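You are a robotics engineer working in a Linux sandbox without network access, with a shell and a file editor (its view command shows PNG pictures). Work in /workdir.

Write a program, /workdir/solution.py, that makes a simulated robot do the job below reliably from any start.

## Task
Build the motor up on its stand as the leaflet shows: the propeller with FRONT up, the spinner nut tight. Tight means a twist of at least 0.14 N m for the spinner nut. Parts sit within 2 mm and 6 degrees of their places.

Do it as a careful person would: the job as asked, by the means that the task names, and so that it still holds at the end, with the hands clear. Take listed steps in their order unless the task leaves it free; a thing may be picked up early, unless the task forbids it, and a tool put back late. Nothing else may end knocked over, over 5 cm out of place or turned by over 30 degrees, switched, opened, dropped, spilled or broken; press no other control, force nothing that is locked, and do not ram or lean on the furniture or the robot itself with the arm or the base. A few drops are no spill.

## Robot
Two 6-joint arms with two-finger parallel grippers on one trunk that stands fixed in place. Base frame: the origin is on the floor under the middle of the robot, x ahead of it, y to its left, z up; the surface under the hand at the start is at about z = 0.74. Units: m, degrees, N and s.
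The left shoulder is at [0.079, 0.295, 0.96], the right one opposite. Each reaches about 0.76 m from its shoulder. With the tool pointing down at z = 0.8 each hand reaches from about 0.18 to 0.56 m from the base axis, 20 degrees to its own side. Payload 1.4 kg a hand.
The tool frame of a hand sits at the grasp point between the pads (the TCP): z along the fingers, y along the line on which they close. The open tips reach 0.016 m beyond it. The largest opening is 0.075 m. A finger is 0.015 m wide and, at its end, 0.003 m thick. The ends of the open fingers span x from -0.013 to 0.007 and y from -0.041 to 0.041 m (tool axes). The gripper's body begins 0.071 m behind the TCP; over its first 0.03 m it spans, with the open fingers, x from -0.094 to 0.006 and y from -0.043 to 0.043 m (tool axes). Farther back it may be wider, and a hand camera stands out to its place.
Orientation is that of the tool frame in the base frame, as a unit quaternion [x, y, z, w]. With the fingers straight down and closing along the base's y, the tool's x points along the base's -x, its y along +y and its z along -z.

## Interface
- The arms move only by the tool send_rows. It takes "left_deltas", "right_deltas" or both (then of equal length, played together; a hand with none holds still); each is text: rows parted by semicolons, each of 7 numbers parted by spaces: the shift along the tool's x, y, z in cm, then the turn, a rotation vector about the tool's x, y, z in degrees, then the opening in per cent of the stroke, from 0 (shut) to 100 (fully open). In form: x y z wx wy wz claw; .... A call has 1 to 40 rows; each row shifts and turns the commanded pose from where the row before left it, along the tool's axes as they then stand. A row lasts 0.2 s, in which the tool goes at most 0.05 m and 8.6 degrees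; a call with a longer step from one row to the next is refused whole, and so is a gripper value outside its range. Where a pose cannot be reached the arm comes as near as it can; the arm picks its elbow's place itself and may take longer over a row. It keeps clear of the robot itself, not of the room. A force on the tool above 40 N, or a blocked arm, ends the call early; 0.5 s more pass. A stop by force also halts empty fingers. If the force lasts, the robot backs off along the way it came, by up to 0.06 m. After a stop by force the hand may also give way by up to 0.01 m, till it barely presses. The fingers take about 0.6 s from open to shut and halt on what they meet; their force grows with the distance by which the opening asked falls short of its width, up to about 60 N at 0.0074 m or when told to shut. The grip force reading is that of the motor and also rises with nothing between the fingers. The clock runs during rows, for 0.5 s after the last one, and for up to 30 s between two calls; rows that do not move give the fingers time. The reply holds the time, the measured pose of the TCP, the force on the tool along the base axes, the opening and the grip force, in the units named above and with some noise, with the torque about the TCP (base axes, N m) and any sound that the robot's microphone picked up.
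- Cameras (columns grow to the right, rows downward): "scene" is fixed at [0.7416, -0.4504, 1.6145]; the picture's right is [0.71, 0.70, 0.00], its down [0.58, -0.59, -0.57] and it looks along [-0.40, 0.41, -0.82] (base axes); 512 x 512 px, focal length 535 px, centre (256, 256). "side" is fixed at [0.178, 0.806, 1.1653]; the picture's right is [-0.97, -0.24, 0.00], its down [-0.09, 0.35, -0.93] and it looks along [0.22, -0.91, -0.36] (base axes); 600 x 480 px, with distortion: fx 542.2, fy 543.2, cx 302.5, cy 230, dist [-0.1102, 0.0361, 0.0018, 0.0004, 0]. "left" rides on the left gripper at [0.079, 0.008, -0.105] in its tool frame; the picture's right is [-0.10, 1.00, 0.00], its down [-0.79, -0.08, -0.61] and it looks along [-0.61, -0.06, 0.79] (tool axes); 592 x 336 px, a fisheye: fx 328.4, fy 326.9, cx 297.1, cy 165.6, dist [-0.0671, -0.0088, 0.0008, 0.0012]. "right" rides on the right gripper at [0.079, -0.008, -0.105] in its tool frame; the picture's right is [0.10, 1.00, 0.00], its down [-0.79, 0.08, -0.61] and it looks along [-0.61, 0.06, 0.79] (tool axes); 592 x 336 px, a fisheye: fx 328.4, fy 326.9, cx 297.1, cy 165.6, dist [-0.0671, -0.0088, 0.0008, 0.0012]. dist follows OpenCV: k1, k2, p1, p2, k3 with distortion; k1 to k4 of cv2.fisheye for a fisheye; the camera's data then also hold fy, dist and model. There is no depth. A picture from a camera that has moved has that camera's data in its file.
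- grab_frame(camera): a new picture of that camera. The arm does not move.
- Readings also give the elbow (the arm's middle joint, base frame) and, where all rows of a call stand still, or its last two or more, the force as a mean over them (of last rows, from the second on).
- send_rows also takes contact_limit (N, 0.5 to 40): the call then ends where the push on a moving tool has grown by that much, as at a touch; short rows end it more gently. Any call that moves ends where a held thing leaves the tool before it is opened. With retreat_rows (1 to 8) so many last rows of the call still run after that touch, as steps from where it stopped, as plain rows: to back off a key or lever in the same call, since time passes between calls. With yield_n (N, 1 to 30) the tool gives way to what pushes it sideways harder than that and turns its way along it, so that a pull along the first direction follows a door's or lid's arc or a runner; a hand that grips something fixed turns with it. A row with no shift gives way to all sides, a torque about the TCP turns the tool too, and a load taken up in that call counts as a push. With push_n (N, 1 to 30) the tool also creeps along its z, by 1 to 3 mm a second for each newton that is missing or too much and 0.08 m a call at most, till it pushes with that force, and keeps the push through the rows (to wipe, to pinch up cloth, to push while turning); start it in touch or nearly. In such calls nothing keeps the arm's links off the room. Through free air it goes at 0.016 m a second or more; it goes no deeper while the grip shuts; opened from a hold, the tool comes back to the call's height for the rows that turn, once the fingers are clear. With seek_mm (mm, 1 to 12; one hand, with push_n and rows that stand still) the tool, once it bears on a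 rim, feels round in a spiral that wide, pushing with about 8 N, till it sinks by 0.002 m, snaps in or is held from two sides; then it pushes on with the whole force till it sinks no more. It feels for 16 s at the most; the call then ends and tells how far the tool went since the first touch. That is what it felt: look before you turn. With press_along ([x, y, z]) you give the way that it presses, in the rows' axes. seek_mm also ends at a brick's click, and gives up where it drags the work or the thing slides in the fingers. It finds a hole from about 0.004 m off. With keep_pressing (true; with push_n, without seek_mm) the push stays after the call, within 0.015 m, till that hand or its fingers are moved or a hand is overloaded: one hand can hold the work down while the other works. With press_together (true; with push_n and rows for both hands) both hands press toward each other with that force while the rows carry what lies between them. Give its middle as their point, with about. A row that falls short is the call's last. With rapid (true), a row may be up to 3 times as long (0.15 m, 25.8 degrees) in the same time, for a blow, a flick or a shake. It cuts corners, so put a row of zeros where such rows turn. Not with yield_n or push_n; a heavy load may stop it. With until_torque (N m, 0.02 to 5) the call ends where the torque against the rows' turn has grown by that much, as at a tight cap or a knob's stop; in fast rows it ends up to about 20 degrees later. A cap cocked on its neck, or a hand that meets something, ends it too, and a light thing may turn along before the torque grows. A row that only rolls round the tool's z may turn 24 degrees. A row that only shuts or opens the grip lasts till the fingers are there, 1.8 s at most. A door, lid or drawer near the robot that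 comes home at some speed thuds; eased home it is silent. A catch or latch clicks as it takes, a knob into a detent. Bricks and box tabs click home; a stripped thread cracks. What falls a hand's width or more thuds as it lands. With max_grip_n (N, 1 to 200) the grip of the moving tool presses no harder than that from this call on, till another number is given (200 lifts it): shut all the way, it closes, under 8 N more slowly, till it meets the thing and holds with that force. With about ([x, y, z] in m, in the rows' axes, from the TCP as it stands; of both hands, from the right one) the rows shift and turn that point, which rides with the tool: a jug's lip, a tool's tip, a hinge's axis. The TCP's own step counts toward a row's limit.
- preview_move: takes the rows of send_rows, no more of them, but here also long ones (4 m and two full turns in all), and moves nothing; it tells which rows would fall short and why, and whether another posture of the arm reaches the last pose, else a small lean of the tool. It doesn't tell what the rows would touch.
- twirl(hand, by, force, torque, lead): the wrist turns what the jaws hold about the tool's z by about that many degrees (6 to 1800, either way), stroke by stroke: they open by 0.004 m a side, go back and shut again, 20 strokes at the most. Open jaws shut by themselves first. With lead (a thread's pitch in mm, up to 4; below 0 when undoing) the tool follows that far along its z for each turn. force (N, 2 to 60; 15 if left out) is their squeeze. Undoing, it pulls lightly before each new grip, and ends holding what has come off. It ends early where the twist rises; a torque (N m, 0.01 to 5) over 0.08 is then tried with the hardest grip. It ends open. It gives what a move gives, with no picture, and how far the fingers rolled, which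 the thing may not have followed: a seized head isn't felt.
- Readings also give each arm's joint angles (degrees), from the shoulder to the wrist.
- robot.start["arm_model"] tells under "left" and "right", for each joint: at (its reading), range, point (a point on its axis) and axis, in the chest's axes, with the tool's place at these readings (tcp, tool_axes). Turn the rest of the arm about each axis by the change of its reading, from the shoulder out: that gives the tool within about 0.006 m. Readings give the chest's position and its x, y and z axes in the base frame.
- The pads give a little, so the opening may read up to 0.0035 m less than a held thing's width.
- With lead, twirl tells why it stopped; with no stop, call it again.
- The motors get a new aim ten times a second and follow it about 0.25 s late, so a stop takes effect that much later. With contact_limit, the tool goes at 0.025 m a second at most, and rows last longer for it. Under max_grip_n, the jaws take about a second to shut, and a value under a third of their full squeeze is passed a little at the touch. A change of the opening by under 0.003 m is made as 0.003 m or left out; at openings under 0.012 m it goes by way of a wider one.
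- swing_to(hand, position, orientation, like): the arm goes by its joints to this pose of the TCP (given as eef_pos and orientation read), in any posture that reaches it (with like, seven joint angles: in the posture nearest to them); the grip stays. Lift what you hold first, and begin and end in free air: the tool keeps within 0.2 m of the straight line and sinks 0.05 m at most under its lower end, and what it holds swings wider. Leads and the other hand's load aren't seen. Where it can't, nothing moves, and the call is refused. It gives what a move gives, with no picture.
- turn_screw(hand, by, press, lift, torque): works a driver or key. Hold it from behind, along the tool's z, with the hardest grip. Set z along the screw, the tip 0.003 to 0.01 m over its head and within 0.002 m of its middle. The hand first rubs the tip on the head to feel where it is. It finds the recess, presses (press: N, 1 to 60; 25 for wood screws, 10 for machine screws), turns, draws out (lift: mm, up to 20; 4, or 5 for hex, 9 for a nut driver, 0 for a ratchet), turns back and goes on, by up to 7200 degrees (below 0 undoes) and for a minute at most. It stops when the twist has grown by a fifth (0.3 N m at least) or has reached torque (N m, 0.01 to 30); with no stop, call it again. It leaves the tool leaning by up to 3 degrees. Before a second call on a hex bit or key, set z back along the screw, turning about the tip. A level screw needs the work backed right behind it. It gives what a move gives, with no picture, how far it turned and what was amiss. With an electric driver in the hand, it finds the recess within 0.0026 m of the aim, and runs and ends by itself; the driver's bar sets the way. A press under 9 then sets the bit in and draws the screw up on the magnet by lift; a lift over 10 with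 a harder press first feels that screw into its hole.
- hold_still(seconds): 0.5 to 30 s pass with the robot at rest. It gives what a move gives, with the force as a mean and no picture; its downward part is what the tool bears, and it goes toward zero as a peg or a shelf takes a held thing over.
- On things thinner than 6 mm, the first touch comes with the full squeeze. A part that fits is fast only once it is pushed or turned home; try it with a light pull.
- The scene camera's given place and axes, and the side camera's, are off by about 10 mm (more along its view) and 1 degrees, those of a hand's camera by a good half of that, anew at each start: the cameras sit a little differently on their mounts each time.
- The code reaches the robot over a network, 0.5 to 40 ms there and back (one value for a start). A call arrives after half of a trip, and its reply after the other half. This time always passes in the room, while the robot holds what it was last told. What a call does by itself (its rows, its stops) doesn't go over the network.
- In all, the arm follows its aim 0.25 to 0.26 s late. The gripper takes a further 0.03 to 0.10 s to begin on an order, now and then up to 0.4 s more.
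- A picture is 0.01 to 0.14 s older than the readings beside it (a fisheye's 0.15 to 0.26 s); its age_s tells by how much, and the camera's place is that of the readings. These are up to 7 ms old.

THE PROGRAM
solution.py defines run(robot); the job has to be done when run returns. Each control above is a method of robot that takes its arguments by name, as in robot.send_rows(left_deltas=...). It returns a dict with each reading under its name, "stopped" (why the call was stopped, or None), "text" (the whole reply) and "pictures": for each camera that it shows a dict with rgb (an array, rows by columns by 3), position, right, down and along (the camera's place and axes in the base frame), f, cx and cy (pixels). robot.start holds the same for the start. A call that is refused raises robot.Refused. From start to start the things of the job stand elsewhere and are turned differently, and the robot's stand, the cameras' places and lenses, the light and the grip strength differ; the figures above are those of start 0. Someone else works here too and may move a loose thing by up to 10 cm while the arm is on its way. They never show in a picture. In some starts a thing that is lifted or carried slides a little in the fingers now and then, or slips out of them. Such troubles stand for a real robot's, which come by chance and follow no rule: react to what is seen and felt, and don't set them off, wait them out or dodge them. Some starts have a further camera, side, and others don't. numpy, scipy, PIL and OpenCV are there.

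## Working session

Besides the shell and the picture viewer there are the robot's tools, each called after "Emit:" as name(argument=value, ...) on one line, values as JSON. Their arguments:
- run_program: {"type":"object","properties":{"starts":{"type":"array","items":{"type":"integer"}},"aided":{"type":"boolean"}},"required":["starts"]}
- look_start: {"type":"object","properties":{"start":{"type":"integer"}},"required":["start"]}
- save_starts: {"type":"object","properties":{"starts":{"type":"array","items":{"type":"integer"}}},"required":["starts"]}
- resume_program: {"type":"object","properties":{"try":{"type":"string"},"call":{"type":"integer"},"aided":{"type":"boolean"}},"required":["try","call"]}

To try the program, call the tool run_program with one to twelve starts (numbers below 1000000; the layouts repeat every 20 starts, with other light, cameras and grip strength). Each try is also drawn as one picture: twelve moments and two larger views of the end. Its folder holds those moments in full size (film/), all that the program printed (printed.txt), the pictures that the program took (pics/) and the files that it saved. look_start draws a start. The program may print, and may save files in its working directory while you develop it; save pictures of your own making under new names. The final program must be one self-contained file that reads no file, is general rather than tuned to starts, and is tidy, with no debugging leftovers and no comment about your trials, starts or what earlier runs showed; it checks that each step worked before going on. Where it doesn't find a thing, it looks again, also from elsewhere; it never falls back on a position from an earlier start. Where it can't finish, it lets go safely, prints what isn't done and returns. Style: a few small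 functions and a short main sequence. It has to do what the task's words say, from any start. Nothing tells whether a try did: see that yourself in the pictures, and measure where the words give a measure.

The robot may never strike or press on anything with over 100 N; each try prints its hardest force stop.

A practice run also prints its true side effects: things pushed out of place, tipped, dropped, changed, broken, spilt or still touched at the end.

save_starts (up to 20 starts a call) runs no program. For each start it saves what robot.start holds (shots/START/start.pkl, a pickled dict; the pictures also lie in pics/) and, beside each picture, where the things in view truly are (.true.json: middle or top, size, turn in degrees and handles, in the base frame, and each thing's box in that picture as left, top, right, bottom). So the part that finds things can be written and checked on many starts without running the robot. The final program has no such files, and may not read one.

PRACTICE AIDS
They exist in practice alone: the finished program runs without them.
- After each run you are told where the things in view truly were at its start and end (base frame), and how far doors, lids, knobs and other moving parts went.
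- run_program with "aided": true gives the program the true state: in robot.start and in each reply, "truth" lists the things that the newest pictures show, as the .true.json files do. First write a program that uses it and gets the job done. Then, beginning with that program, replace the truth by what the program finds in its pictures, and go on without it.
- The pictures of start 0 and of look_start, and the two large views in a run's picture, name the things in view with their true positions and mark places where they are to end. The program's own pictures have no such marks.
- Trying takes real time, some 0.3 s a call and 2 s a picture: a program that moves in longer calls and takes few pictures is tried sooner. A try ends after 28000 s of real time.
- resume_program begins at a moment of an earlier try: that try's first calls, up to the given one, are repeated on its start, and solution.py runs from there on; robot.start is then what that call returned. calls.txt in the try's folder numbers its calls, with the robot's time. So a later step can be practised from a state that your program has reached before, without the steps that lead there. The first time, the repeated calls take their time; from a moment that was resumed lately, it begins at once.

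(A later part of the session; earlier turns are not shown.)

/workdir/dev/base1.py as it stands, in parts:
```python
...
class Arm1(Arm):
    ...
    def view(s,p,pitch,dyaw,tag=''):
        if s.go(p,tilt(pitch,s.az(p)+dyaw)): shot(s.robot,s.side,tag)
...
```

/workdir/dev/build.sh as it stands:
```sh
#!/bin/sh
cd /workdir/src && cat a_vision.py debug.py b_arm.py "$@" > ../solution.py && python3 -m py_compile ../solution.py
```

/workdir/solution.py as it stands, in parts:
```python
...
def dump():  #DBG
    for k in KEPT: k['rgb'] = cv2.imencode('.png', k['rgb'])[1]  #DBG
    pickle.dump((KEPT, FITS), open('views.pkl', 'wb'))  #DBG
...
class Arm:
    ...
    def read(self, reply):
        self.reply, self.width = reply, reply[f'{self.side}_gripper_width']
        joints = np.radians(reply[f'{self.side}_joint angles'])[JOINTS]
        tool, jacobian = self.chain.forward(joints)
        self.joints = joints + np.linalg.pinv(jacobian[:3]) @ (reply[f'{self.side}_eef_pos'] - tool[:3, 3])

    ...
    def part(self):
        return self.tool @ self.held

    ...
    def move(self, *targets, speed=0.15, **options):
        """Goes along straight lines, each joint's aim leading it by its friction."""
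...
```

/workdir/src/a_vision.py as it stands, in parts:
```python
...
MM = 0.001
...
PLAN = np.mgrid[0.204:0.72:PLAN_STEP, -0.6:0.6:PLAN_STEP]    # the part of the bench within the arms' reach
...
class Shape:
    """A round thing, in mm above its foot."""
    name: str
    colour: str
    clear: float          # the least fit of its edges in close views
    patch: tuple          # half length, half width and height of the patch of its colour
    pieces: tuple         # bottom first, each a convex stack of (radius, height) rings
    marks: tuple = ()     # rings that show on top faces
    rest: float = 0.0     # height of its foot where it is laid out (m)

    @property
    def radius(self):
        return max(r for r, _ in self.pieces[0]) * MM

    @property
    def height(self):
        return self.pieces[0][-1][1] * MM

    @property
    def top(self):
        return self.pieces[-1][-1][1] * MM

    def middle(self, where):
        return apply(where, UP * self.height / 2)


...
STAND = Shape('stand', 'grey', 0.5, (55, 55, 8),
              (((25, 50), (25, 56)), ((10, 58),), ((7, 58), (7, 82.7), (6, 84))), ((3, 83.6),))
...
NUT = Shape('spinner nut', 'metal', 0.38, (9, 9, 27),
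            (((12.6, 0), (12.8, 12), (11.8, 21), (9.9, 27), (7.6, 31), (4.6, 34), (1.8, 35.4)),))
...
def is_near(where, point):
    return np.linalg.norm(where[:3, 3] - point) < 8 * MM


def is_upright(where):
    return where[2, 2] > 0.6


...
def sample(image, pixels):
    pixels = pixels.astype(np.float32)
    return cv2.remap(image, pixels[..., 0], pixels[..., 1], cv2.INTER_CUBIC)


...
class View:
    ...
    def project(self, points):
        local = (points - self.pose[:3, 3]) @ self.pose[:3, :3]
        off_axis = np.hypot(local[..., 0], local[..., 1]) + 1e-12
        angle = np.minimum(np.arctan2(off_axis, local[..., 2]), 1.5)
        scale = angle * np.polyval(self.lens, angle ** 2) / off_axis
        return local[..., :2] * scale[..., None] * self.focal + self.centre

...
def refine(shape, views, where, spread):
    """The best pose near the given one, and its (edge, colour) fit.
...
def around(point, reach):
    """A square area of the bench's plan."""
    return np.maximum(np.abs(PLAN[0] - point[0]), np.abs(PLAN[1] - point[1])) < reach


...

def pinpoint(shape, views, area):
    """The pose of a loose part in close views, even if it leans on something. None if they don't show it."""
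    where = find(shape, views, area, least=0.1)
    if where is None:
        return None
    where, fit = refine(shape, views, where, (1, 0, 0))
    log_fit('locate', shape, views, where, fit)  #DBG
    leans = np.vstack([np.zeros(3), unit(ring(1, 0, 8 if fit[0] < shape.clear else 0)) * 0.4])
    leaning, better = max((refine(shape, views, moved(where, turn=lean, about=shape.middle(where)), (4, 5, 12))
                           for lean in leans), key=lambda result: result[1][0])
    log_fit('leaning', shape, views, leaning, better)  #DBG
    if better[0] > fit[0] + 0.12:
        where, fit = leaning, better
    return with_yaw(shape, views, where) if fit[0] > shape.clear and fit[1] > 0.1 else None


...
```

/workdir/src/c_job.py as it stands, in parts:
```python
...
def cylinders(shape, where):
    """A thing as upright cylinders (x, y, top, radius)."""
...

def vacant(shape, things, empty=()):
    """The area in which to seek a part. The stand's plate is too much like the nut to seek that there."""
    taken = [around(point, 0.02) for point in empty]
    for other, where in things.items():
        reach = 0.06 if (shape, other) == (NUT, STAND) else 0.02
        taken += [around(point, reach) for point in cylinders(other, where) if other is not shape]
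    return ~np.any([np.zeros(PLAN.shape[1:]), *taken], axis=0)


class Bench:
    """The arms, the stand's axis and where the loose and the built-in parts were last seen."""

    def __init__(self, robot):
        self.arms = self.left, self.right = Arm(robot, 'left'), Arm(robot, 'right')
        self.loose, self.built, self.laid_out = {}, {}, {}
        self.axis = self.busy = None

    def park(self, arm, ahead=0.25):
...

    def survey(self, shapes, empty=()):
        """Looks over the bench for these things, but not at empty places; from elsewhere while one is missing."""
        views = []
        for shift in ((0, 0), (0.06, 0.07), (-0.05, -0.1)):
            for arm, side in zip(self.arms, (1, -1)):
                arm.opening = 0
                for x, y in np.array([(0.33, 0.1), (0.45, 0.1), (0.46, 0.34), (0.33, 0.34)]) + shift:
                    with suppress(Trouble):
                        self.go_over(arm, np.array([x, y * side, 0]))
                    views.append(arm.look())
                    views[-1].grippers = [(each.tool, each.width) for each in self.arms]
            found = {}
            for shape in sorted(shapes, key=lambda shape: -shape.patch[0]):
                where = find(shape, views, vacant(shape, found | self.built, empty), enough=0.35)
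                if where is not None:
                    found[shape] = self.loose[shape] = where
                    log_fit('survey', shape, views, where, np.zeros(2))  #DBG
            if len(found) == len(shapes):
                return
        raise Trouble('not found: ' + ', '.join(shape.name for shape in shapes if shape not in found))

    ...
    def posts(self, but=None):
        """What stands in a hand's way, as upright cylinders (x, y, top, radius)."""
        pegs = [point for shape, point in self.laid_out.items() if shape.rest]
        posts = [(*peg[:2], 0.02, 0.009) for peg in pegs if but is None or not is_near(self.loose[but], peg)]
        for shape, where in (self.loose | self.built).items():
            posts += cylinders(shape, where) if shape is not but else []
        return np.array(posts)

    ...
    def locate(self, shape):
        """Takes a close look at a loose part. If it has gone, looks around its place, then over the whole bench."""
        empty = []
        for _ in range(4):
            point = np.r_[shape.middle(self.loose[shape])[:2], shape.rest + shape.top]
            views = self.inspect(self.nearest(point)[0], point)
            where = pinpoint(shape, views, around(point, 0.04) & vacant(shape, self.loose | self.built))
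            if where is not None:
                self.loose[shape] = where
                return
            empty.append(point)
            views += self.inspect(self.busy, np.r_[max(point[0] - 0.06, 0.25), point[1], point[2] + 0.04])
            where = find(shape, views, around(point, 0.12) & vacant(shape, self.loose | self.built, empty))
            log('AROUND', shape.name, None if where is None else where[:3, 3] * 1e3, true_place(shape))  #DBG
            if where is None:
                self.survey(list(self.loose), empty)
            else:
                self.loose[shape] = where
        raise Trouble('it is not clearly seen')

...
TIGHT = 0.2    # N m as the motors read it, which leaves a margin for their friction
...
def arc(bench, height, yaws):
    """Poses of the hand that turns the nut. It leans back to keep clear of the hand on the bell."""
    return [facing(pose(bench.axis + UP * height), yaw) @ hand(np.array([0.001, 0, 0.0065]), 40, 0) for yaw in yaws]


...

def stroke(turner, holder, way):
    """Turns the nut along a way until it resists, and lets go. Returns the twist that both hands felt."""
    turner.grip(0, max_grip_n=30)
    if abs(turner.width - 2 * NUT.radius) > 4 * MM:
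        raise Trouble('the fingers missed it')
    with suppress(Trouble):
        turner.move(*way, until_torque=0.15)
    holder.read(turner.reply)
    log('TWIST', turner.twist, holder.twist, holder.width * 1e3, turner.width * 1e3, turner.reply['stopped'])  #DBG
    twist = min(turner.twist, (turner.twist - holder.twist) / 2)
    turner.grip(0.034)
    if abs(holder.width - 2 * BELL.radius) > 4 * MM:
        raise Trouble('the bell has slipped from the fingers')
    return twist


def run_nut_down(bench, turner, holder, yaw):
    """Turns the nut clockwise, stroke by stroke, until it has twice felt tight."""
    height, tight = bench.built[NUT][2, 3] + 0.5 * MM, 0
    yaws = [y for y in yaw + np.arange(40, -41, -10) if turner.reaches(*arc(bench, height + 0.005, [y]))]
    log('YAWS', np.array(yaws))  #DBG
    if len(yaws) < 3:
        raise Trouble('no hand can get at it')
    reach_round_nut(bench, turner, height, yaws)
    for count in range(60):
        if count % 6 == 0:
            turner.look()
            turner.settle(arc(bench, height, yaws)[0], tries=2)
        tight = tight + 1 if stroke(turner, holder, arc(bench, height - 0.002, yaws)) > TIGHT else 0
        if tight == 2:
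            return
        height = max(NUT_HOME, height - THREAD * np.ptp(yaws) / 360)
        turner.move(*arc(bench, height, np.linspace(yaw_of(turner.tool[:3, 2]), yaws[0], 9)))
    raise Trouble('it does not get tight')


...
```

```bash
cd /workdir && tail -2 /tmp/a.txt; python3 - <<'E'
p='src/a_vision.py'; s=open(p).read()
s=s.replace('''def pinpoint(shape, views, area):''','''def is_lettering(views, point):
    """Whether two views show one and the same flat pattern on the board at a point."""
    points = np.dstack([*np.mgrid[-15:15:61j, -15:15:61j] * MM + point[:2, None, None], np.zeros((61, 61))])
    patterns = [ndimage.gaussian_laplace(sample(view.rgb[..., 0], view.project(points)), 2).ravel() for view in views]
    return np.corrcoef(patterns)[0, 1] > 0.45


def pinpoint(shape, views, area):''')
s=s.replace('''    if where is None:
        return None
    where, fit = refine(shape, views, where, (1, 0, 0))''','''    if where is None or (not is_upright(where) and is_lettering(views, shape.middle(where))):
        return None
    where, fit = refine(shape, views, where, (1, 0, 0))''')
open(p,'w').write(s)

p='src/c_job.py'; s=open(p).read()
a=s.index("def vacant("); b=s.index("class Bench")
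s=s[:a]+s[b:]
s=s.replace('''    def survey(''','''    @property
    def pegs(self):
        return {shape: point for shape, point in self.laid_out.items() if shape.rest}

    def vacant(self, shape, loose, empty=()):
        """The area in which to seek a part. The stand's plate is too much like the nut to seek that there."""
        taken = [(point, 0.02) for point in empty]
        taken += [(peg, 0.02) for other, peg in self.pegs.items() if other is not shape]
        for other, where in (loose | self.built).items():
            reach = 0.06 if (shape, other) == (NUT, STAND) else 0.02
            taken += [(point, reach) for point in cylinders(other, where) if other is not shape]
        return sum((around(*each) for each in taken), np.zeros(PLAN.shape[1:])) == 0

    def survey(''')
s=s.replace("vacant(shape, found | self.built, empty)","self.vacant(shape, found, empty)").replace("& vacant(shape, self.loose | self.built))","& self.vacant(shape, self.loose))").replace("& vacant(shape, self.loose | self.built, empty))","& self.vacant(shape, self.loose, empty))")
s=s.replace('''        pegs = [point for shape, point in self.laid_out.items() if shape.rest]
        posts = [(*peg[:2], 0.02, 0.009) for peg in pegs if but is None or not is_near(self.loose[but], peg)]
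''','''        posts = [(*peg[:2], 0.02, 0.009) for peg in self.pegs.values() if not (but and is_near(self.loose[but], peg))]
''')
open(p,'w').write(s)
E
cat > src/z_safe.py <<'E'


_run = run
def run(robot):
    try: _run(robot)
    except Exception:
        dump(); raise
E
dev/build.sh c_job.py z_safe.py; python3 -m pyflakes solution.py; sed -n '/^class Bench/,/^# ----.*putting/p' src/c_job.py | sed -n '28,125p'; dev/sum.sh 024_start5 "TWIST|YAWS|SEAT spinner" | awk '/TWIST/{printf "%s/%s ",$2,$3; next}{print "\n" $0}'
```

```text
024_start43:34 stator [1 0 0] tilt 89/90 64s
023_start20:116 propeller NONE bell NONE backplate NONE drive hub NONE washer [ -68 -173   -6] tilt 0/115 spinner nut [-69 308 -11] tilt 133/115 97s
                    break
            else:
                raise Trouble('the board is not in sight')
        self.right.base[:2, 3] += np.round((self.left.drift - self.right.drift)[:2] / GRID) * GRID

    @property
    def pegs(self):
        return {shape: point for shape, point in self.laid_out.items() if shape.rest}

    def vacant(self, shape, loose, empty=()):
        """The area in which to seek a part. The stand's plate is too much like the nut to seek that there."""
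        taken = [(point, 0.02) for point in empty]
        taken += [(peg, 0.02) for other, peg in self.pegs.items() if other is not shape]
        for other, where in (loose | self.built).items():
            reach = 0.06 if (shape, other) == (NUT, STAND) else 0.02
            taken += [(point, reach) for point in cylinders(other, where) if other is not shape]
        return sum((around(*each) for each in taken), np.zeros(PLAN.shape[1:])) == 0

    def survey(self, shapes, empty=()):
        """Looks over the bench for these things, but not at empty places; from elsewhere while one is missing."""
        views = []
        for shift in ((0, 0), (0.06, 0.07), (-0.05, -0.1)):
            for arm, side in zip(self.arms, (1, -1)):
                arm.opening = 0
                for x, y in np.array([(0.33, 0.1), (0.45, 0.1), (0.46, 0.34), (0.33, 0.34)]) + shift:
                    with suppress(Trouble):
                        self.go_over(arm, np.array([x, y * side, 0]))
                    views.append(arm.look())
                    views[-1].grippers = [(each.tool, each.width) for each in self.arms]
            found = {}
            for shape in sorted(shapes, key=lambda shape: -shape.patch[0]):
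                where = find(shape, views, self.vacant(shape, found, empty), enough=0.35)
                if where is not None:
                    found[shape] = self.loose[shape] = where
                    log_fit('survey', shape, views, where, np.zeros(2))  #DBG
            if len(found) == len(shapes):
                return
        raise Trouble('not found: ' + ', '.join(shape.name for shape in shapes if shape not in found))

    def find_all(self):
        self.built = {}
        self.survey([STAND] + [step.shape for step in STEPS])
        self.built[STAND] = self.loose.pop(STAND)
        self.axis = self.built[STAND][:3, 3] * [1, 1, 0]
        self.laid_out = {shape: where[:3, 3] for shape, where in self.loose.items()}

    def posts(self, but=None):
        """What stands in a hand's way, as upright cylinders (x, y, top, radius)."""
        posts = [(*peg[:2], 0.02, 0.009) for peg in self.pegs.values() if not (but and is_near(self.loose[but], peg))]
        for shape, where in (self.loose | self.built).items():
            posts += cylinders(shape, where) if shape is not but else []
        return np.array(posts)

    def inspect(self, arm, point):
        """Two close pictures of a point, from different sides."""
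        self.go_over(arm, point)
        arm.opening, views = STROKE, []
        for turn in (-25, 25):
            tool = backed(steepest(arm, point, arm.bearing(point) + turn, 15), 0.06)
            while clearance(apply(tool, hand_points(STROKE)), self.posts()) < 0.03:
                tool = moved(tool, UP * 0.01)
            with suppress(Trouble):
                arm.move(tool)
            views.append(arm.look())
        return views

    def locate(self, shape):
        """Takes a close look at a loose part. If it has gone, looks around its place, then over the whole bench."""
        empty = []
        for _ in range(4):
            point = np.r_[shape.middle(self.loose[shape])[:2], shape.rest + shape.top]
            views = self.inspect(self.nearest(point)[0], point)
            where = pinpoint(shape, views, around(point, 0.04) & self.vacant(shape, self.loose))
            if where is not None:
                self.loose[shape] = where
                return
            empty.append(point)
            views += self.inspect(self.busy, np.r_[max(point[0] - 0.06, 0.25), point[1], point[2] + 0.04])
            where = find(shape, views, around(point, 0.12) & self.vacant(shape, self.loose, empty))
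            log('AROUND', shape.name, None if where is None else where[:3, 3] * 1e3, true_place(shape))  #DBG
            if where is None:
                self.survey(list(self.loose), empty)
            else:
                self.loose[shape] = where
        raise Trouble('it is not clearly seen')

    def is_seated(self, shape, seat):
        """Whether close pictures show a part on the stand's axis at this height. They also update that axis."""
        views = self.inspect(self.busy, self.axis + UP * max(seat + shape.top, 0.11))
        where, fit = refine(shape, views, pose(self.axis + UP * seat), (2, 2, 0))
        log_fit('seated', shape, views, where, fit)  #DBG
        log('SEAT', shape.name, (where[:3, 3] - self.axis - UP * seat) * 1e3)  #DBG
        if fit[0] < 0.3 or fit[1] < 0.28 or abs(where[2, 3] - seat) > 3 * MM:
            return False
        self.built[shape] = with_yaw(shape, views, where)
        self.loose.pop(shape, None)
        self.axis[:2] += (where[:2, 3] - self.axis[:2]) * 0.5
        return True

== 024_start50

SEAT spinner nut [ 0.69 -1.52 -11.23]

SEAT spinner nut [ 0.91 -1.51 -11.34]

SEAT spinner nut [ 1.22 -0.86 -10.33]

SEAT spinner nut [ 0.53 -1.08 -14.05]

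SEAT spinner nut [-0.65 -0.48 -0.16]

YAWS [ -30. -40. -50. -60. -70. -80. -90. -100. -110.]
0.03/-0.01 0.05/-0.05 0.07/-0.03 0.01/-0.05 0.04/-0.01 0.05/0.0 0.09/-0.03 0.08/-0.04 0.06/-0.03 0.09/-0.05 0.07/-0.06 0.07/-0.06 0.1/-0.03 0.03/-0.09 0.06/-0.03 0.06/0.02 0.05/-0.06 0.02/0.01 0.04/-0.02 0.05/0.0 0.08/-0.04 0.09/-0.04 0.08/-0.04 0.02/-0.02 0.02/0.0 0.08/-0.02 0.19/-0.13 0.24/-0.17 0.22/-0.17 0.23/-0.13 0.25/-0.19 0.23/-0.21 
SEAT spinner nut [-0.45 -0.34 0.5 ]

== 024_start56

SEAT spinner nut [-0.06 0.66 -7.91]

SEAT spinner nut [-0.66 -0.61 -0.66]

YAWS [ -40. -50. -60. -70. -80. -90. -100. -110. -120.]
0.01/0.01 0.06/-0.06 -0.01/-0.06 0.07/0.02 0.01/-0.02 0.01/0.02 0.08/-0.02 0.02/-0.03 0.03/-0.01 0.03/-0.03 0.04/-0.05 0.04/-0.02 0.0/-0.02 0.01/0.0 0.03/-0.01 0.04/0.0 0.04/0.01 0.03/0.0 0.02/0.01 0.04/0.01 0.05/-0.03 0.03/-0.01 0.04/0.01 0.07/-0.01 0.04/0.0 0.03/0.0 0.17/-0.11 0.27/-0.11 0.26/-0.2 0.32/-0.21 
SEAT spinner nut [-0.35 0.59 -0.29]
python3.13: No module named pyflakes
```

```bash
cd /workdir && python3 - <<'E'
p='src/c_job.py'; s=open(p).read()
s=s.replace("def stroke(turner, holder, way):","def stroke(turner, holder, way, torque):").replace("turner.move(*way, until_torque=0.15)","turner.move(*way, until_torque=torque)")
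s=s.replace("""        tight = tight + 1 if stroke(turner, holder, arc(bench, height - 0.002, yaws)) > TIGHT else 0
""","""        twist = stroke(turner, holder, arc(bench, height - 0.002, yaws), 0.2 if tight else 0.15)
        tight = tight + 1 if twist > TIGHT else 0
""")
open(p,'w').write(s)
E
dev/build.sh c_job.py z_safe.py; cat > dev/lint.py <<'E'
import ast,builtins,sys,symtable
src=open(sys.argv[1]).read(); t=ast.parse(src)
top=symtable.symtable(src,'x','exec'); G={s.get_name() for s in top.get_symbols() if s.is_assigned() or s.is_imported() or s.is_namespace()}
used=set()
def walk(tb):
    for s in tb.get_symbols():
        if s.is_referenced() and (s.is_global() or tb is top):
            used.add(s.get_name())
            if s.get_name() not in G and not hasattr(builtins,s.get_name()): print('undefined',s.get_name(),tb.get_name())
        if tb.get_type()=='function' and s.is_local() and not s.is_referenced() and s.get_name()!='_' and not any(s.get_name() in c.get_identifiers() for c in tb.get_children()): print('unused local',s.get_name(),tb.get_name())
    for c in tb.get_children(): walk(c)
walk(top); print('unused globals',G-used)
attrs={n.attr for n in ast.walk(t) if isinstance(n,ast.Attribute) and isinstance(n.ctx,ast.Load)}
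print('unused methods',[f.name for c in t.body if isinstance(c,ast.ClassDef) for f in c.body if isinstance(f,ast.FunctionDef) and f.name not in attrs and f.name[0]!='_'])
print('long',[i for i,l in enumerate(src.split('\n'),1) if len(l)>120 and '#DBG' not in l])
E
python3 dev/lint.py solution.py | grep -v "local \.0"
```

```text
unused local a lambda
undefined self top
unused local board tints
unused local blur find_mount
unused local at resampled
unused local shape outlines
unused local where outlines
unused local options outlines
unused local moves rating
unused local fine rating
unused local colour_weight rating
unused local points is_lettering
unused local where shows_front
unused local x shows_front
unused local y shows_front
unused local bench test_drop
unused local step test_drop
unused local where cylinders
unused local self park
unused local reach vacant
unused local bench arc
unused local height arc
unused globals {'Step', 'time'}
unused methods []
long [791]
```

Emit:
run_program(starts=[44,46,48,49,13,15,17,18,51,52,47,41], aided=true)

```text
start 44: the program ran to its end; ended at 1094 s after 471 calls; force stops 0; side effects: none; picture: runs/025_start44/film.png
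truly, at the start (base frame, m): wound stator middle [0.342, 0.325, 0.763], turned -179.0 degrees; motor bell middle [0.52, 0.276, 0.785], turned 153.0 degrees; drive hub middle [0.328, 0.175, 0.768], turned -90.0 degrees; spinner backplate middle [0.328, -0.205, 0.766], turned -90.0 degrees; large propeller middle [0.453, -0.25, 0.769], turned -90.0 degrees; propeller washer middle [0.328, -0.285, 0.766], turned -90.0 degrees; spinner nut middle [0.443, 0.315, 0.77], turned -90.0 degrees; trailing edge strip middle [0.58, -0.528, 0.755], turned 6.0 degrees; motor stand middle [0.368, -0.015, 0.794], turned -90.0 degrees; motor board middle [0.358, -0.015, 0.755], turned -90.0 degrees; top spar middle [0.583, -0.58, 0.756], turned 0.0 degrees; leading edge dowel middle [0.583, -0.614, 0.756], turned 0.0 degrees; rear spar middle [0.581, -0.646, 0.757], turned 0.0 degrees
truly, at the end (base frame, m): wound stator middle [0.368, -0.015, 0.821], turned -166.0 degrees; motor bell middle [0.368, -0.015, 0.844], turned 110.0 degrees; drive hub middle [0.368, -0.015, 0.845], turned -81.0 degrees; spinner backplate middle [0.368, -0.016, 0.851], turned -97.0 degrees; large propeller middle [0.367, -0.016, 0.859], turned 178.0 degrees; propeller washer middle [0.368, -0.016, 0.867], turned -141.0 degrees; spinner nut middle [0.368, -0.015, 0.887], turned -139.0 degrees; trailing edge strip middle [0.58, -0.528, 0.755], turned 6.0 degrees; motor stand middle [0.368, -0.015, 0.794], turned -90.0 degrees; motor board middle [0.358, -0.015, 0.755], turned -90.0 degrees; top spar middle [0.583, -0.58, 0.756], turned 0.0 degrees; leading edge dowel middle [0.583, -0.614, 0.756], turned 0.0 degrees; motor leaflet middle [0.673, -0.117, 0.873], turned -87.0 degrees; rear spar middle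 [0.581, -0.646, 0.757], turned 0.0 degrees
With the stator: it has moved
Done: the motor is built up and its nut is tight.

start 46: the program ran to its end; ended at 1122 s after 478 calls; force stops 0; side effects: none; picture: runs/025_start46/film.png
truly, at the start (base frame, m): wound stator middle [0.519, 0.073, 0.763], turned 97.0 degrees; motor bell middle [0.46, 0.184, 0.785], turned -46.0 degrees; drive hub middle [0.328, 0.175, 0.768], turned -90.0 degrees; spinner backplate middle [0.328, -0.205, 0.766], turned -90.0 degrees; large propeller middle [0.453, -0.25, 0.769], turned -90.0 degrees; propeller washer middle [0.328, -0.285, 0.766], turned -90.0 degrees; spinner nut middle [0.443, 0.315, 0.77], turned -90.0 degrees; motor stand middle [0.368, -0.015, 0.794], turned -90.0 degrees; motor board middle [0.358, -0.015, 0.755], turned -90.0 degrees; motor leaflet middle [0.673, 0.103, 0.873], turned -93.0 degrees
truly, at the end (base frame, m): wound stator middle [0.369, -0.017, 0.821], turned 78.0 degrees; motor bell middle [0.369, -0.017, 0.844], turned -74.0 degrees; drive hub middle [0.369, -0.017, 0.845], turned -80.0 degrees; spinner backplate middle [0.369, -0.017, 0.851], turned -97.0 degrees; large propeller middle [0.369, -0.018, 0.859], turned 178.0 degrees; propeller washer middle [0.368, -0.017, 0.867], turned -137.0 degrees; spinner nut middle [0.369, -0.017, 0.887], turned -139.0 degrees; motor stand middle [0.369, -0.017, 0.794], turned -90.0 degrees; trailing edge strip middle [0.58, -0.528, 0.755], turned 6.0 degrees; motor board middle [0.358, -0.015, 0.755], turned -90.0 degrees; top spar middle [0.583, -0.58, 0.756], turned 0.0 degrees; leading edge dowel middle [0.583, -0.614, 0.756], turned 0.0 degrees; motor leaflet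 middle [0.673, 0.103, 0.873], turned -93.0 degrees; rear spar middle [0.581, -0.646, 0.757], turned 0.0 degrees
Done: the motor is built up and its nut is tight.

start 48: the program ran to its end; ended at 1049 s after 429 calls; force stops 0; side effects: none; picture: runs/025_start48/film.png
truly, at the start (base frame, m): wound stator middle [0.533, 0.31, 0.763], turned 63.0 degrees; motor bell middle [0.51, 0.096, 0.785], turned 132.0 degrees; drive hub middle [0.328, 0.225, 0.768], turned -90.0 degrees; spinner backplate middle [0.328, -0.155, 0.766], turned -90.0 degrees; large propeller middle [0.453, -0.2, 0.769], turned -90.0 degrees; propeller washer middle [0.328, -0.235, 0.766], turned -90.0 degrees; spinner nut middle [0.443, 0.365, 0.77], turned -90.0 degrees; motor stand middle [0.368, 0.035, 0.794], turned -90.0 degrees; motor board middle [0.358, 0.035, 0.755], turned -90.0 degrees
truly, at the end (base frame, m): wound stator middle [0.368, 0.035, 0.821], turned 21.0 degrees; motor bell middle [0.369, 0.035, 0.844], turned 116.0 degrees; drive hub middle [0.368, 0.035, 0.845], turned -85.0 degrees; spinner backplate middle [0.368, 0.035, 0.851], turned -101.0 degrees; large propeller middle [0.369, 0.035, 0.859], turned -174.0 degrees; propeller washer middle [0.368, 0.035, 0.867], turned -144.0 degrees; spinner nut middle [0.369, 0.035, 0.887], turned -140.0 degrees; trailing edge strip middle [0.58, -0.478, 0.755], turned 6.0 degrees; motor stand middle [0.368, 0.035, 0.794], turned -90.0 degrees; motor board middle [0.358, 0.035, 0.755], turned -90.0 degrees; top spar middle [0.583, -0.53, 0.756], turned 0.0 degrees; leading edge dowel middle [0.583, -0.564, 0.756], turned 0.0 degrees; rear spar middle [0.581, -0.596, 0.757], turned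 0.0 degrees; main spar middle [0.581, -0.628, 0.759], turned 0.0 degrees
Done: the motor is built up and its nut is tight.

start 49: the program ran to its end; ended at 987 s after 427 calls; force stops 0; side effects: none; picture: runs/025_start49/film.png
truly, at the start (base frame, m): wound stator middle [0.357, 0.285, 0.763], turned -126.0 degrees; motor bell middle [0.515, 0.089, 0.785], turned 155.0 degrees; drive hub middle [0.378, 0.125, 0.768], turned -90.0 degrees; spinner backplate middle [0.378, -0.255, 0.766], turned -90.0 degrees; large propeller middle [0.503, -0.3, 0.769], turned -90.0 degrees; propeller washer middle [0.378, -0.335, 0.766], turned -90.0 degrees; spinner nut middle [0.5, 0.252, 0.77], turned -132.0 degrees; motor stand middle [0.418, -0.065, 0.794], turned -90.0 degrees; motor board middle [0.408, -0.065, 0.755], turned -90.0 degrees; motor leaflet middle [0.73, -0.015, 0.873], turned -86.0 degrees
truly, at the end (base frame, m): wound stator middle [0.418, -0.065, 0.821], turned -137.0 degrees; motor bell middle [0.418, -0.065, 0.844], turned 135.0 degrees; drive hub middle [0.419, -0.066, 0.845], turned -106.0 degrees; spinner backplate middle [0.419, -0.065, 0.851], turned -66.0 degrees; large propeller middle [0.418, -0.066, 0.859], turned 172.0 degrees; propeller washer middle [0.418, -0.066, 0.867], turned -94.0 degrees; spinner nut middle [0.418, -0.065, 0.887], turned -170.0 degrees; motor stand middle [0.419, -0.065, 0.794], turned -90.0 degrees; motor board middle [0.408, -0.065, 0.755], turned -90.0 degrees; trailing edge strip middle [0.63, -0.578, 0.755], turned 6.0 degrees
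Done: the motor is built up and its nut is tight.

start 13: the program ran to its end; ended at 1032 s after 449 calls; force stops 0; side effects: none; picture: runs/025_start13/film.png
truly, at the start (base frame, m): wound stator middle [0.393, 0.38, 0.763], turned 22.0 degrees; motor bell middle [0.574, 0.342, 0.785], turned -164.0 degrees; drive hub middle [0.378, 0.175, 0.768], turned -90.0 degrees; spinner backplate middle [0.378, -0.205, 0.766], turned -90.0 degrees; large propeller middle [0.503, -0.25, 0.769], turned -90.0 degrees; propeller washer middle [0.378, -0.285, 0.766], turned -90.0 degrees; spinner nut middle [0.512, 0.359, 0.77], turned -153.0 degrees; motor stand middle [0.418, -0.015, 0.794], turned -90.0 degrees; motor board middle [0.408, -0.015, 0.755], turned -90.0 degrees
truly, at the end (base frame, m): wound stator middle [0.418, -0.015, 0.821], turned -31.0 degrees; motor bell middle [0.418, -0.015, 0.844], turned 180.0 degrees; drive hub middle [0.419, -0.015, 0.845], turned -110.0 degrees; spinner backplate middle [0.419, -0.015, 0.851], turned -67.0 degrees; large propeller middle [0.418, -0.015, 0.859], turned 180.0 degrees; propeller washer middle [0.418, -0.015, 0.867], turned -95.0 degrees; spinner nut middle [0.418, -0.015, 0.887], turned 157.0 degrees; motor stand middle [0.418, -0.015, 0.794], turned -90.0 degrees; motor board middle [0.408, -0.015, 0.755], turned -90.0 degrees; trailing edge strip middle [0.63, -0.528, 0.755], turned 6.0 degrees; top spar middle [0.633, -0.58, 0.756], turned 0.0 degrees
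With the bell: it has moved
Done: the motor is built up and its nut is tight.

start 15: the program ran to its end; ended at 1075 s after 443 calls; force stops 0; side effects: none; picture: runs/025_start15/film.png
truly, at the start (base frame, m): wound stator middle [0.495, 0.157, 0.763], turned -48.0 degrees; motor bell middle [0.519, -0.017, 0.785], turned -74.0 degrees; drive hub middle [0.378, 0.225, 0.768], turned -90.0 degrees; spinner backplate middle [0.378, -0.155, 0.766], turned -90.0 degrees; large propeller middle [0.503, -0.2, 0.769], turned -90.0 degrees; propeller washer middle [0.378, -0.235, 0.766], turned -90.0 degrees; spinner nut middle [0.493, 0.365, 0.77], turned -90.0 degrees; trailing edge strip middle [0.63, -0.478, 0.755], turned 6.0 degrees; top spar middle [0.633, -0.53, 0.756], turned 0.0 degrees; leading edge dowel middle [0.633, -0.564, 0.756], turned 0.0 degrees; rear spar middle [0.632, -0.596, 0.757], turned 0.0 degrees
truly, at the end (base frame, m): wound stator middle [0.418, 0.035, 0.821], turned -66.0 degrees; motor bell middle [0.418, 0.035, 0.844], turned -63.0 degrees; drive hub middle [0.418, 0.035, 0.845], turned -114.0 degrees; spinner backplate middle [0.418, 0.034, 0.851], turned -71.0 degrees; large propeller middle [0.418, 0.035, 0.859], turned -175.0 degrees; propeller washer middle [0.418, 0.035, 0.867], turned -96.0 degrees; spinner nut middle [0.418, 0.035, 0.887], turned -135.0 degrees; motor stand middle [0.418, 0.035, 0.794], turned -90.0 degrees; motor board middle [0.408, 0.035, 0.755], turned -90.0 degrees; trailing edge strip middle [0.63, -0.478, 0.755], turned 6.0 degrees; top spar middle [0.633, -0.53, 0.756], turned 0.0 degrees; leading edge dowel middle [0.633, -0.564, 0.756], turned 0.0 degrees
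Done: the motor is built up and its nut is tight.

start 17: the program ran to its end; ended at 1036 s after 446 calls; force stops 0; side effects: none; picture: runs/025_start17/film.png
truly, at the start (base frame, m): wound stator middle [0.456, 0.041, 0.763], turned 126.0 degrees; motor bell middle [0.499, 0.299, 0.785], turned -26.0 degrees; drive hub middle [0.328, 0.125, 0.768], turned -90.0 degrees; spinner backplate middle [0.328, -0.255, 0.766], turned -90.0 degrees; large propeller middle [0.453, -0.3, 0.769], turned -90.0 degrees; propeller washer middle [0.328, -0.335, 0.766], turned -90.0 degrees; spinner nut middle [0.428, 0.233, 0.77], turned -17.0 degrees; motor stand middle [0.368, -0.065, 0.794], turned -90.0 degrees; motor board middle [0.358, -0.065, 0.755], turned -90.0 degrees; trailing edge strip middle [0.58, -0.578, 0.755], turned 6.0 degrees; top spar middle [0.583, -0.63, 0.756], turned 0.0 degrees; leading edge dowel middle [0.583, -0.664, 0.756], turned 0.0 degrees
truly, at the end (base frame, m): wound stator middle [0.368, -0.066, 0.821], turned 109.0 degrees; motor bell middle [0.368, -0.066, 0.844], turned -78.0 degrees; drive hub middle [0.368, -0.066, 0.845], turned -93.0 degrees; spinner backplate middle [0.368, -0.066, 0.851], turned -109.0 degrees; large propeller middle [0.368, -0.066, 0.859], turned -9.0 degrees; propeller washer middle [0.368, -0.066, 0.867], turned -49.0 degrees; spinner nut middle [0.368, -0.066, 0.887], turned -59.0 degrees; motor stand middle [0.368, -0.065, 0.794], turned -90.0 degrees; motor board middle [0.358, -0.065, 0.755], turned -90.0 degrees; trailing edge strip middle [0.58, -0.578, 0.755], turned 6.0 degrees; top spar middle [0.583, -0.63, 0.756], turned 0.0 degrees; motor leaflet middle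 [0.695, -0.151, 0.873], turned -85.0 degrees
Done: the motor is built up and its nut is tight.

start 18: the program ran to its end; ended at 1032 s after 430 calls; force stops 0; side effects: none; picture: runs/025_start18/film.png
truly, at the start (base frame, m): wound stator middle [0.298, 0.146, 0.763], turned -117.0 degrees; motor bell middle [0.476, 0.212, 0.785], turned -40.0 degrees; drive hub middle [0.378, 0.225, 0.768], turned -90.0 degrees; spinner backplate middle [0.378, -0.155, 0.766], turned -90.0 degrees; large propeller middle [0.503, -0.2, 0.769], turned -90.0 degrees; propeller washer middle [0.378, -0.235, 0.766], turned -90.0 degrees; spinner nut middle [0.49, 0.397, 0.77], turned -105.0 degrees; motor stand middle [0.418, 0.035, 0.794], turned -90.0 degrees; motor board middle [0.408, 0.035, 0.755], turned -90.0 degrees
truly, at the end (base frame, m): wound stator middle [0.419, 0.035, 0.821], turned -91.0 degrees; motor bell middle [0.419, 0.036, 0.844], turned -64.0 degrees; drive hub middle [0.419, 0.035, 0.845], turned -113.0 degrees; spinner backplate middle [0.419, 0.035, 0.851], turned -72.0 degrees; large propeller middle [0.419, 0.036, 0.859], turned -174.0 degrees; propeller washer middle [0.419, 0.036, 0.867], turned -105.0 degrees; spinner nut middle [0.419, 0.036, 0.887], turned -155.0 degrees; motor stand middle [0.419, 0.035, 0.794], turned -90.0 degrees; motor board middle [0.408, 0.035, 0.755], turned -90.0 degrees; trailing edge strip middle [0.63, -0.478, 0.755], turned 6.0 degrees; top spar middle [0.633, -0.53, 0.756], turned 0.0 degrees; leading edge dowel middle [0.633, -0.564, 0.756], turned 0.0 degrees
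Done: the motor is built up and its nut is tight.

start 51: the program ran to its end; ended at 1222 s after 491 calls; force stops 0; side effects: none; picture: runs/025_start51/film.png
truly, at the start (base frame, m): wound stator middle [0.587, 0.383, 0.763], turned -104.0 degrees; motor bell middle [0.552, 0.266, 0.785], turned 165.0 degrees; drive hub middle [0.428, 0.275, 0.768], turned -90.0 degrees; spinner backplate middle [0.428, -0.105, 0.766], turned -90.0 degrees; large propeller middle [0.553, -0.15, 0.769], turned -90.0 degrees; propeller washer middle [0.428, -0.185, 0.766], turned -90.0 degrees; spinner nut middle [0.532, 0.446, 0.77], turned -23.0 degrees; motor stand middle [0.468, 0.085, 0.794], turned -90.0 degrees; motor board middle [0.458, 0.085, 0.755], turned -90.0 degrees; trailing edge strip middle [0.68, -0.428, 0.755], turned 6.0 degrees; top spar middle [0.683, -0.48, 0.756], turned 0.0 degrees
truly, at the end (base frame, m): wound stator middle [0.468, 0.085, 0.821], turned -140.0 degrees; motor bell middle [0.469, 0.085, 0.844], turned 140.0 degrees; drive hub middle [0.469, 0.086, 0.845], turned -116.0 degrees; spinner backplate middle [0.469, 0.086, 0.851], turned -78.0 degrees; large propeller middle [0.469, 0.086, 0.859], turned -168.0 degrees; propeller washer middle [0.469, 0.086, 0.867], turned -99.0 degrees; spinner nut middle [0.469, 0.085, 0.887], turned -69.0 degrees; motor stand middle [0.469, 0.085, 0.794], turned -90.0 degrees; motor board middle [0.458, 0.085, 0.755], turned -90.0 degrees; trailing edge strip middle [0.68, -0.428, 0.755], turned 6.0 degrees; top spar middle [0.683, -0.48, 0.756], turned 0.0 degrees; leading edge dowel middle [0.683, -0.514, 0.756], turned 0.0 degrees
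Done: the motor is built up and its nut is tight.

start 52: the program ran to its end; ended at 1551 s after 499 calls; force stops 0; side effects: none; picture: runs/025_start52/film.png
truly, at the start (base frame, m): wound stator middle [0.485, 0.005, 0.763], turned 147.0 degrees; motor bell middle [0.483, 0.363, 0.781], turned 162.0 degrees; drive hub middle [0.328, 0.125, 0.768], turned -90.0 degrees; spinner backplate middle [0.328, -0.255, 0.766], turned -90.0 degrees; large propeller middle [0.453, -0.3, 0.769], turned -90.0 degrees; propeller washer middle [0.328, -0.335, 0.766], turned -90.0 degrees; spinner nut middle [0.443, 0.265, 0.77], turned -90.0 degrees; motor stand middle [0.368, -0.065, 0.794], turned -90.0 degrees; motor board middle [0.358, -0.065, 0.755], turned -90.0 degrees; motor leaflet middle [0.679, 0.036, 0.873], turned -91.0 degrees
truly, at the end (base frame, m): wound stator middle [0.368, -0.065, 0.821], turned 131.0 degrees; motor bell middle [0.483, 0.363, 0.781], turned 162.0 degrees; drive hub middle [0.328, 0.125, 0.768], turned -90.0 degrees; spinner backplate middle [0.328, -0.255, 0.766], turned -90.0 degrees; large propeller middle [0.453, -0.3, 0.769], turned -90.0 degrees; propeller washer middle [0.328, -0.335, 0.766], turned -90.0 degrees; spinner nut middle [0.443, 0.265, 0.77], turned -90.0 degrees; motor stand middle [0.368, -0.065, 0.794], turned -90.0 degrees; motor board middle [0.358, -0.065, 0.755], turned -90.0 degrees; trailing edge strip middle [0.58, -0.578, 0.755], turned 6.0 degrees; top spar middle [0.583, -0.63, 0.756], turned 0.0 degrees
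truly, parts that move: door lever turns from 0 (shut) to 40 (open) degrees: -0 at the start, -0 to -0 on the way, -0 at the end
With the bell: not found: bell
With the bell: not found: bell
With the bell: not found: bell
With the bell: not found: bell
With the bell: not found: bell
With the bell: not found: bell
Not done: the bell could not be seated. Parts not fitted: bell, drive hub, backplate, propeller, washer, spinner nut. The nut is not tight.

start 47: the program ran to its end; ended at 1026 s after 442 calls; force stops 0; side effects: none; picture: runs/025_start47/film.png
truly, at the start (base frame, m): wound stator middle [0.5, 0.024, 0.763], turned 140.0 degrees; motor bell middle [0.487, 0.196, 0.785], turned -88.0 degrees; drive hub middle [0.328, 0.075, 0.768], turned -90.0 degrees; spinner backplate middle [0.328, -0.305, 0.766], turned -90.0 degrees; large propeller middle [0.453, -0.35, 0.769], turned -90.0 degrees; propeller washer middle [0.328, -0.385, 0.766], turned -90.0 degrees; spinner nut middle [0.428, 0.258, 0.77], turned -144.0 degrees; motor stand middle [0.368, -0.115, 0.794], turned -90.0 degrees; motor board middle [0.358, -0.115, 0.755], turned -90.0 degrees; motor leaflet middle [0.692, -0.054, 0.873], turned -98.0 degrees
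truly, at the end (base frame, m): wound stator middle [0.368, -0.115, 0.821], turned 119.0 degrees; motor bell middle [0.368, -0.115, 0.844], turned -127.0 degrees; drive hub middle [0.368, -0.115, 0.845], turned -89.0 degrees; spinner backplate middle [0.368, -0.115, 0.851], turned -14.0 degrees; large propeller middle [0.368, -0.116, 0.859], turned -18.0 degrees; propeller washer middle [0.367, -0.115, 0.867], turned -60.0 degrees; spinner nut middle [0.368, -0.115, 0.887], turned 169.0 degrees; motor stand middle [0.368, -0.115, 0.794], turned -90.0 degrees; motor board middle [0.358, -0.115, 0.755], turned -90.0 degrees; trailing edge strip middle [0.58, -0.628, 0.755], turned 6.0 degrees
Done: the motor is built up and its nut is tight.

start 41: the program ran to its end; ended at 666 s after 312 calls; force stops 0; side effects: none; picture: runs/025_start41/film.png
truly, at the start (base frame, m): wound stator middle [0.523, 0.344, 0.763], turned 13.0 degrees; motor bell middle [0.604, 0.054, 0.785], turned -163.0 degrees; drive hub middle [0.428, 0.125, 0.768], turned -90.0 degrees; spinner backplate middle [0.428, -0.255, 0.766], turned -90.0 degrees; large propeller middle [0.553, -0.3, 0.769], turned -90.0 degrees; propeller washer middle [0.428, -0.335, 0.766], turned -90.0 degrees; spinner nut middle [0.543, 0.265, 0.77], turned -90.0 degrees; motor stand middle [0.468, -0.065, 0.794], turned -90.0 degrees; motor board middle [0.458, -0.065, 0.755], turned -90.0 degrees
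truly, at the end (base frame, m): wound stator middle [0.468, -0.065, 0.821], turned -33.0 degrees; motor bell middle [0.468, -0.065, 0.844], turned 180.0 degrees; drive hub middle [0.468, -0.065, 0.845], turned -105.0 degrees; spinner backplate middle [0.468, -0.065, 0.851], turned -67.0 degrees; large propeller middle [0.468, -0.065, 0.859], turned -10.0 degrees; propeller washer middle [0.468, -0.065, 0.867], turned -94.0 degrees; spinner nut middle [0.468, -0.065, 0.895], turned -127.0 degrees; motor stand middle [0.468, -0.065, 0.794], turned -90.0 degrees; motor board middle [0.458, -0.065, 0.755], turned -90.0 degrees
truly, parts that move: spares box inner wall turns from 90 (shut) to 0 (open) degrees: -0 at the start, -0 to -0 on the way, -0 at the end
With the spinner nut: the left arm cannot go there
Not done: the left arm cannot go there. Parts not fitted: spinner nut. The nut is not tight.
```

```bash
cd /workdir; grep -E "FIT.*bell|AROUND" runs/025_start52/log.txt | head -14 | sed 's/  */ /g' | cut -c1-170; echo; tail -32 runs/025_start41/log.txt | grep -v "view\|grid" | sed 's/  */ /g; s/ M \[[^]]*\]//' | cut -c1-420
```

```text
 FIT find bell [4, 6, 7, 8, 9] [474.4 321. 0. ] tilt [0. 0.] fit [0.28 0.71] ERR [-0.6 -7. 15. ] true tilt 24 yaw 162.0
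 FIT survey bell [4, 5, 6, 7, 8, 9, 10, 11] [474.4 321. 0. ] tilt [0. 0.] fit [0. 0.] ERR [-0.6 -7. 15. ] true tilt 24 yaw 162.0
 FIT find bell [22, 23] [461.8 317.1 20.2] tilt [49. 13.] fit [0.37 0.61] ERR [-13.2 -10.9 35.2] true tilt 24 yaw 162.0
 FIT find bell [22, 23] [465.9 320.7 23.9] tilt [39. 1.] fit [0.36 0.6 ] ERR [-9.1 -7.3 38.9] true tilt 24 yaw 162.0
 FIT find bell [22, 23] [463.5 308.8 18.7] tilt [40. 35.] fit [0.33 0.58] ERR [-11.5 -19.2 33.7] true tilt 24 yaw 162.0
 FIT locate bell [22, 23] [461.8 317.1 20.2] tilt [49. 13.] fit [0.37 0.62] ERR [-13.2 -10.9 35.2] true tilt 24 yaw 162.0
 FIT leaning bell [22, 23] [462.3 317.6 18.2] tilt [49. 12.] fit [0.38 0.6 ] ERR [-12.7 -10.4 33.2] true tilt 24 yaw 162.0
AROUND bell None (array([ 0.47, 0.33, -0.02]), 24, 162.0)
 FIT seated bell [50, 51] [360.6 -99.7 49.7] tilt [0. 0.] fit [ 0.26 -0. ] ERR [-114.4 -427.7 64.7] true tilt 24 yaw 162.0
 FIT find bell [52, 53] [461.8 316.5 20.1] tilt [49. 13.] fit [0.36 0.58] ERR [-13.2 -11.5 35.1] true tilt 24 yaw 162.0
 FIT find bell [52, 53] [463.8 322.9 22.2] tilt [45. -6.] fit [0.33 0.54] ERR [-11.2 -5.1 37.2] true tilt 24 yaw 162.0
 FIT find bell [52, 53] [465.1 310.9 20. ] tilt [39. 32.] fit [0.34 0.54] ERR [ -9.9 -17.1 35. ] true tilt 24 yaw 162.0
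 FIT locate bell [52, 53] [461.8 316.5 20.1] tilt [49. 13.] fit [0.36 0.58] ERR [-13.2 -11.5 35.1] true tilt 24 yaw 162.0
 FIT leaning bell [52, 53] [462.7 317.6 16.9] tilt [50. 11.] fit [0.38 0.57] ERR [-12.3 -10.4 31.9] true tilt 24 yaw 162.0

 t 621.0 l 20 move at [455.31 -44.28 184.42] err [-0.57 1.33 -0.56 0.21 0.36 -0.04] F [-7.13, 6.41, -2.74] w 24.8 53.8 
 t 624.0 l 12 wiggle at [455.12 -43.73 165.29] err [-0.38 1.55 -1.7 0.46 0.43 0.11] F [0.35, 0.45, -0.86] w 24.8 54.3 
 FIT assumed spinner nut [78] [461.8 -45.4 146.8] tilt [ 0. -0.] fit [ 0.71 -0.25] ERR [-1.2 0.6 0.8] true tilt 1 yaw -127.0
 FIT carried spinner nut [78] [461.8 -45.4 146.4] tilt [ 0. -0.] fit [ 0.75 -0.25] ERR [-1.2 0.6 0.4] true tilt 1 yaw -127.0
SLID spinner nut -0.338 24.8
 t 627.2 l 12 wiggle at [454.83 -44.5 145.07] err [-1.06 1.11 -4.25 0.27 0.36 -0.06] F [-5.02, 4.03, -3.63] w 24.8 53.9 
 t 630.0 l 11 wiggle at [454.82 -44.82 145.86] err [-1.07 0.79 -3.46 0.52 0.28 0.18] F [2.01, -1.48, -2.14] w 24.8 53.5 
 t 632.7 l 11 wiggle at [455.33 -44.92 146.03] err [-0.56 0.69 -3.29 0.53 0.49 0.08] F [-5.89, 5.15, -4.48] w 24.8 54.0 
 t 635.4 l 11 wiggle at [455.22 -44.41 146.47] err [-0.67 1.21 -2.85 0.34 0.31 -0.01] F [-3.02, 2.89, -4.13] w 24.8 54.4 
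 t 638.2 l 11 wiggle at [455.4 -44.4 149.2] err [-0.49 1.21 -0.12 0.14 0.24 -0.01] F [3.13, -2.71, -1.32] w 24.8 53.8 
 t 640.9 l 11 wiggle at [454.52 -44.81 146.38] err [-1.38 0.81 -2.94 0.16 0.32 -0.01] F [1.78, -1.15, -2.35] w 24.8 54.2 
 t 643.6 l 11 wiggle at [454.89 -44.4 148.51] err [-1. 1.21 -0.81 0.18 0.13 -0.03] F [-1.65, 1.73, -3.78] w 24.8 54.0 
 t 646.4 l 11 wiggle at [454.38 -45.32 149.9 ] err [-1.51 0.29 0.58 0.11 0.2 0.05] F [-0.29, 0.53, -3.07] w 24.8 53.7 
 t 649.1 l 11 wiggle at [455.33 -44.51 145.55] err [-0.56 1.1 -3.77 0.47 0.41 0.11] F [-1.28, 1.26, -3.54] w 24.8 53.6 
land 1.211 0.768 [-0.69 -0.48 -0.73]
 t 651.7 l 10 land at [454.81 -46.06 143.67] err [ 0.54 -0.65 7.34 -0.45 -0.55 0.14] F [-2.74, 2.49, -1.12] w 24.8 53.8 
ENTER spinner nut [-0.22 -1.03 -1.73]
 t 654.6 l 12 wiggle at [455.61 -45.03 144.14] err [-0.27 0.58 -0.18 0.19 0.23 -0.08] F [-1.04, 0.65, -1.29] w 24.8 53.7 
DOWN [-0.68 0.25 -0.22]
 t 657.4 l 11 wiggle at [455.3 -44.93 144.55] err [-0.3 0.1 0.41 -0.07 -0.08 -0.01] F [-2.89, 2.61, -4.61] w 24.8 53.9 
 t 658.7 l 3 grip at [454.12 -44.34 143.69] err [-1.49 0.69 -0.45 0.21 0.14 -0.03] F [-3.68, 3.19, -1.3] w 40.9 0.0 ["left hand out of reach, approached as far as the arm can: row 1 (row 1: the arm can't take that pose from this posture; short by 0.0 m and 3.0 degrees)"]
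STOPPED ['chest axes: [[1.0, 0.0, 0.0], [0.0, 1.0, 0.0], [0.0, 0.0, 1.0]]'] None
TROUBLE the left arm cannot go there (array([ 0.46, -0.05, 0.12]), 1, -127.0)
 t 660.0 l 6 move at [459.75 -48.7 204.67] err [ 3.96 -3.22 0.31 1.28 1.64 0.15] F [2.7, -2.9, -0.3] w 40.9 0.1 ["left hand out of reach, approached as far as the arm can: row 3 (row 3: the arm can't take that pose from this posture; short by 0.003 m and 0.0 degrees)"]
STOPPED ['chest axes: [[1.0, 0.0, 0.0], [0.0, 1.0, 0.0], [0.0, 0.0, 1.0]]'] None
TROUBLE the left arm cannot go there
 t 664.0 l 17 move at [292.64 364.37 204.6 ] err [ 0.84 0.31 -1.39 -1.46 -1.08 0.49] F [-2.52, -0.77, -0.64] w 40.9 0.0 
 t 665.6 r 5 move at [ 313.64 -327.8 207.72] err [-1.66 -0.46 1.72 0. -0.09 -0.14] F [3.57, -0.7, 1.22] w 74.5 0.2 
```

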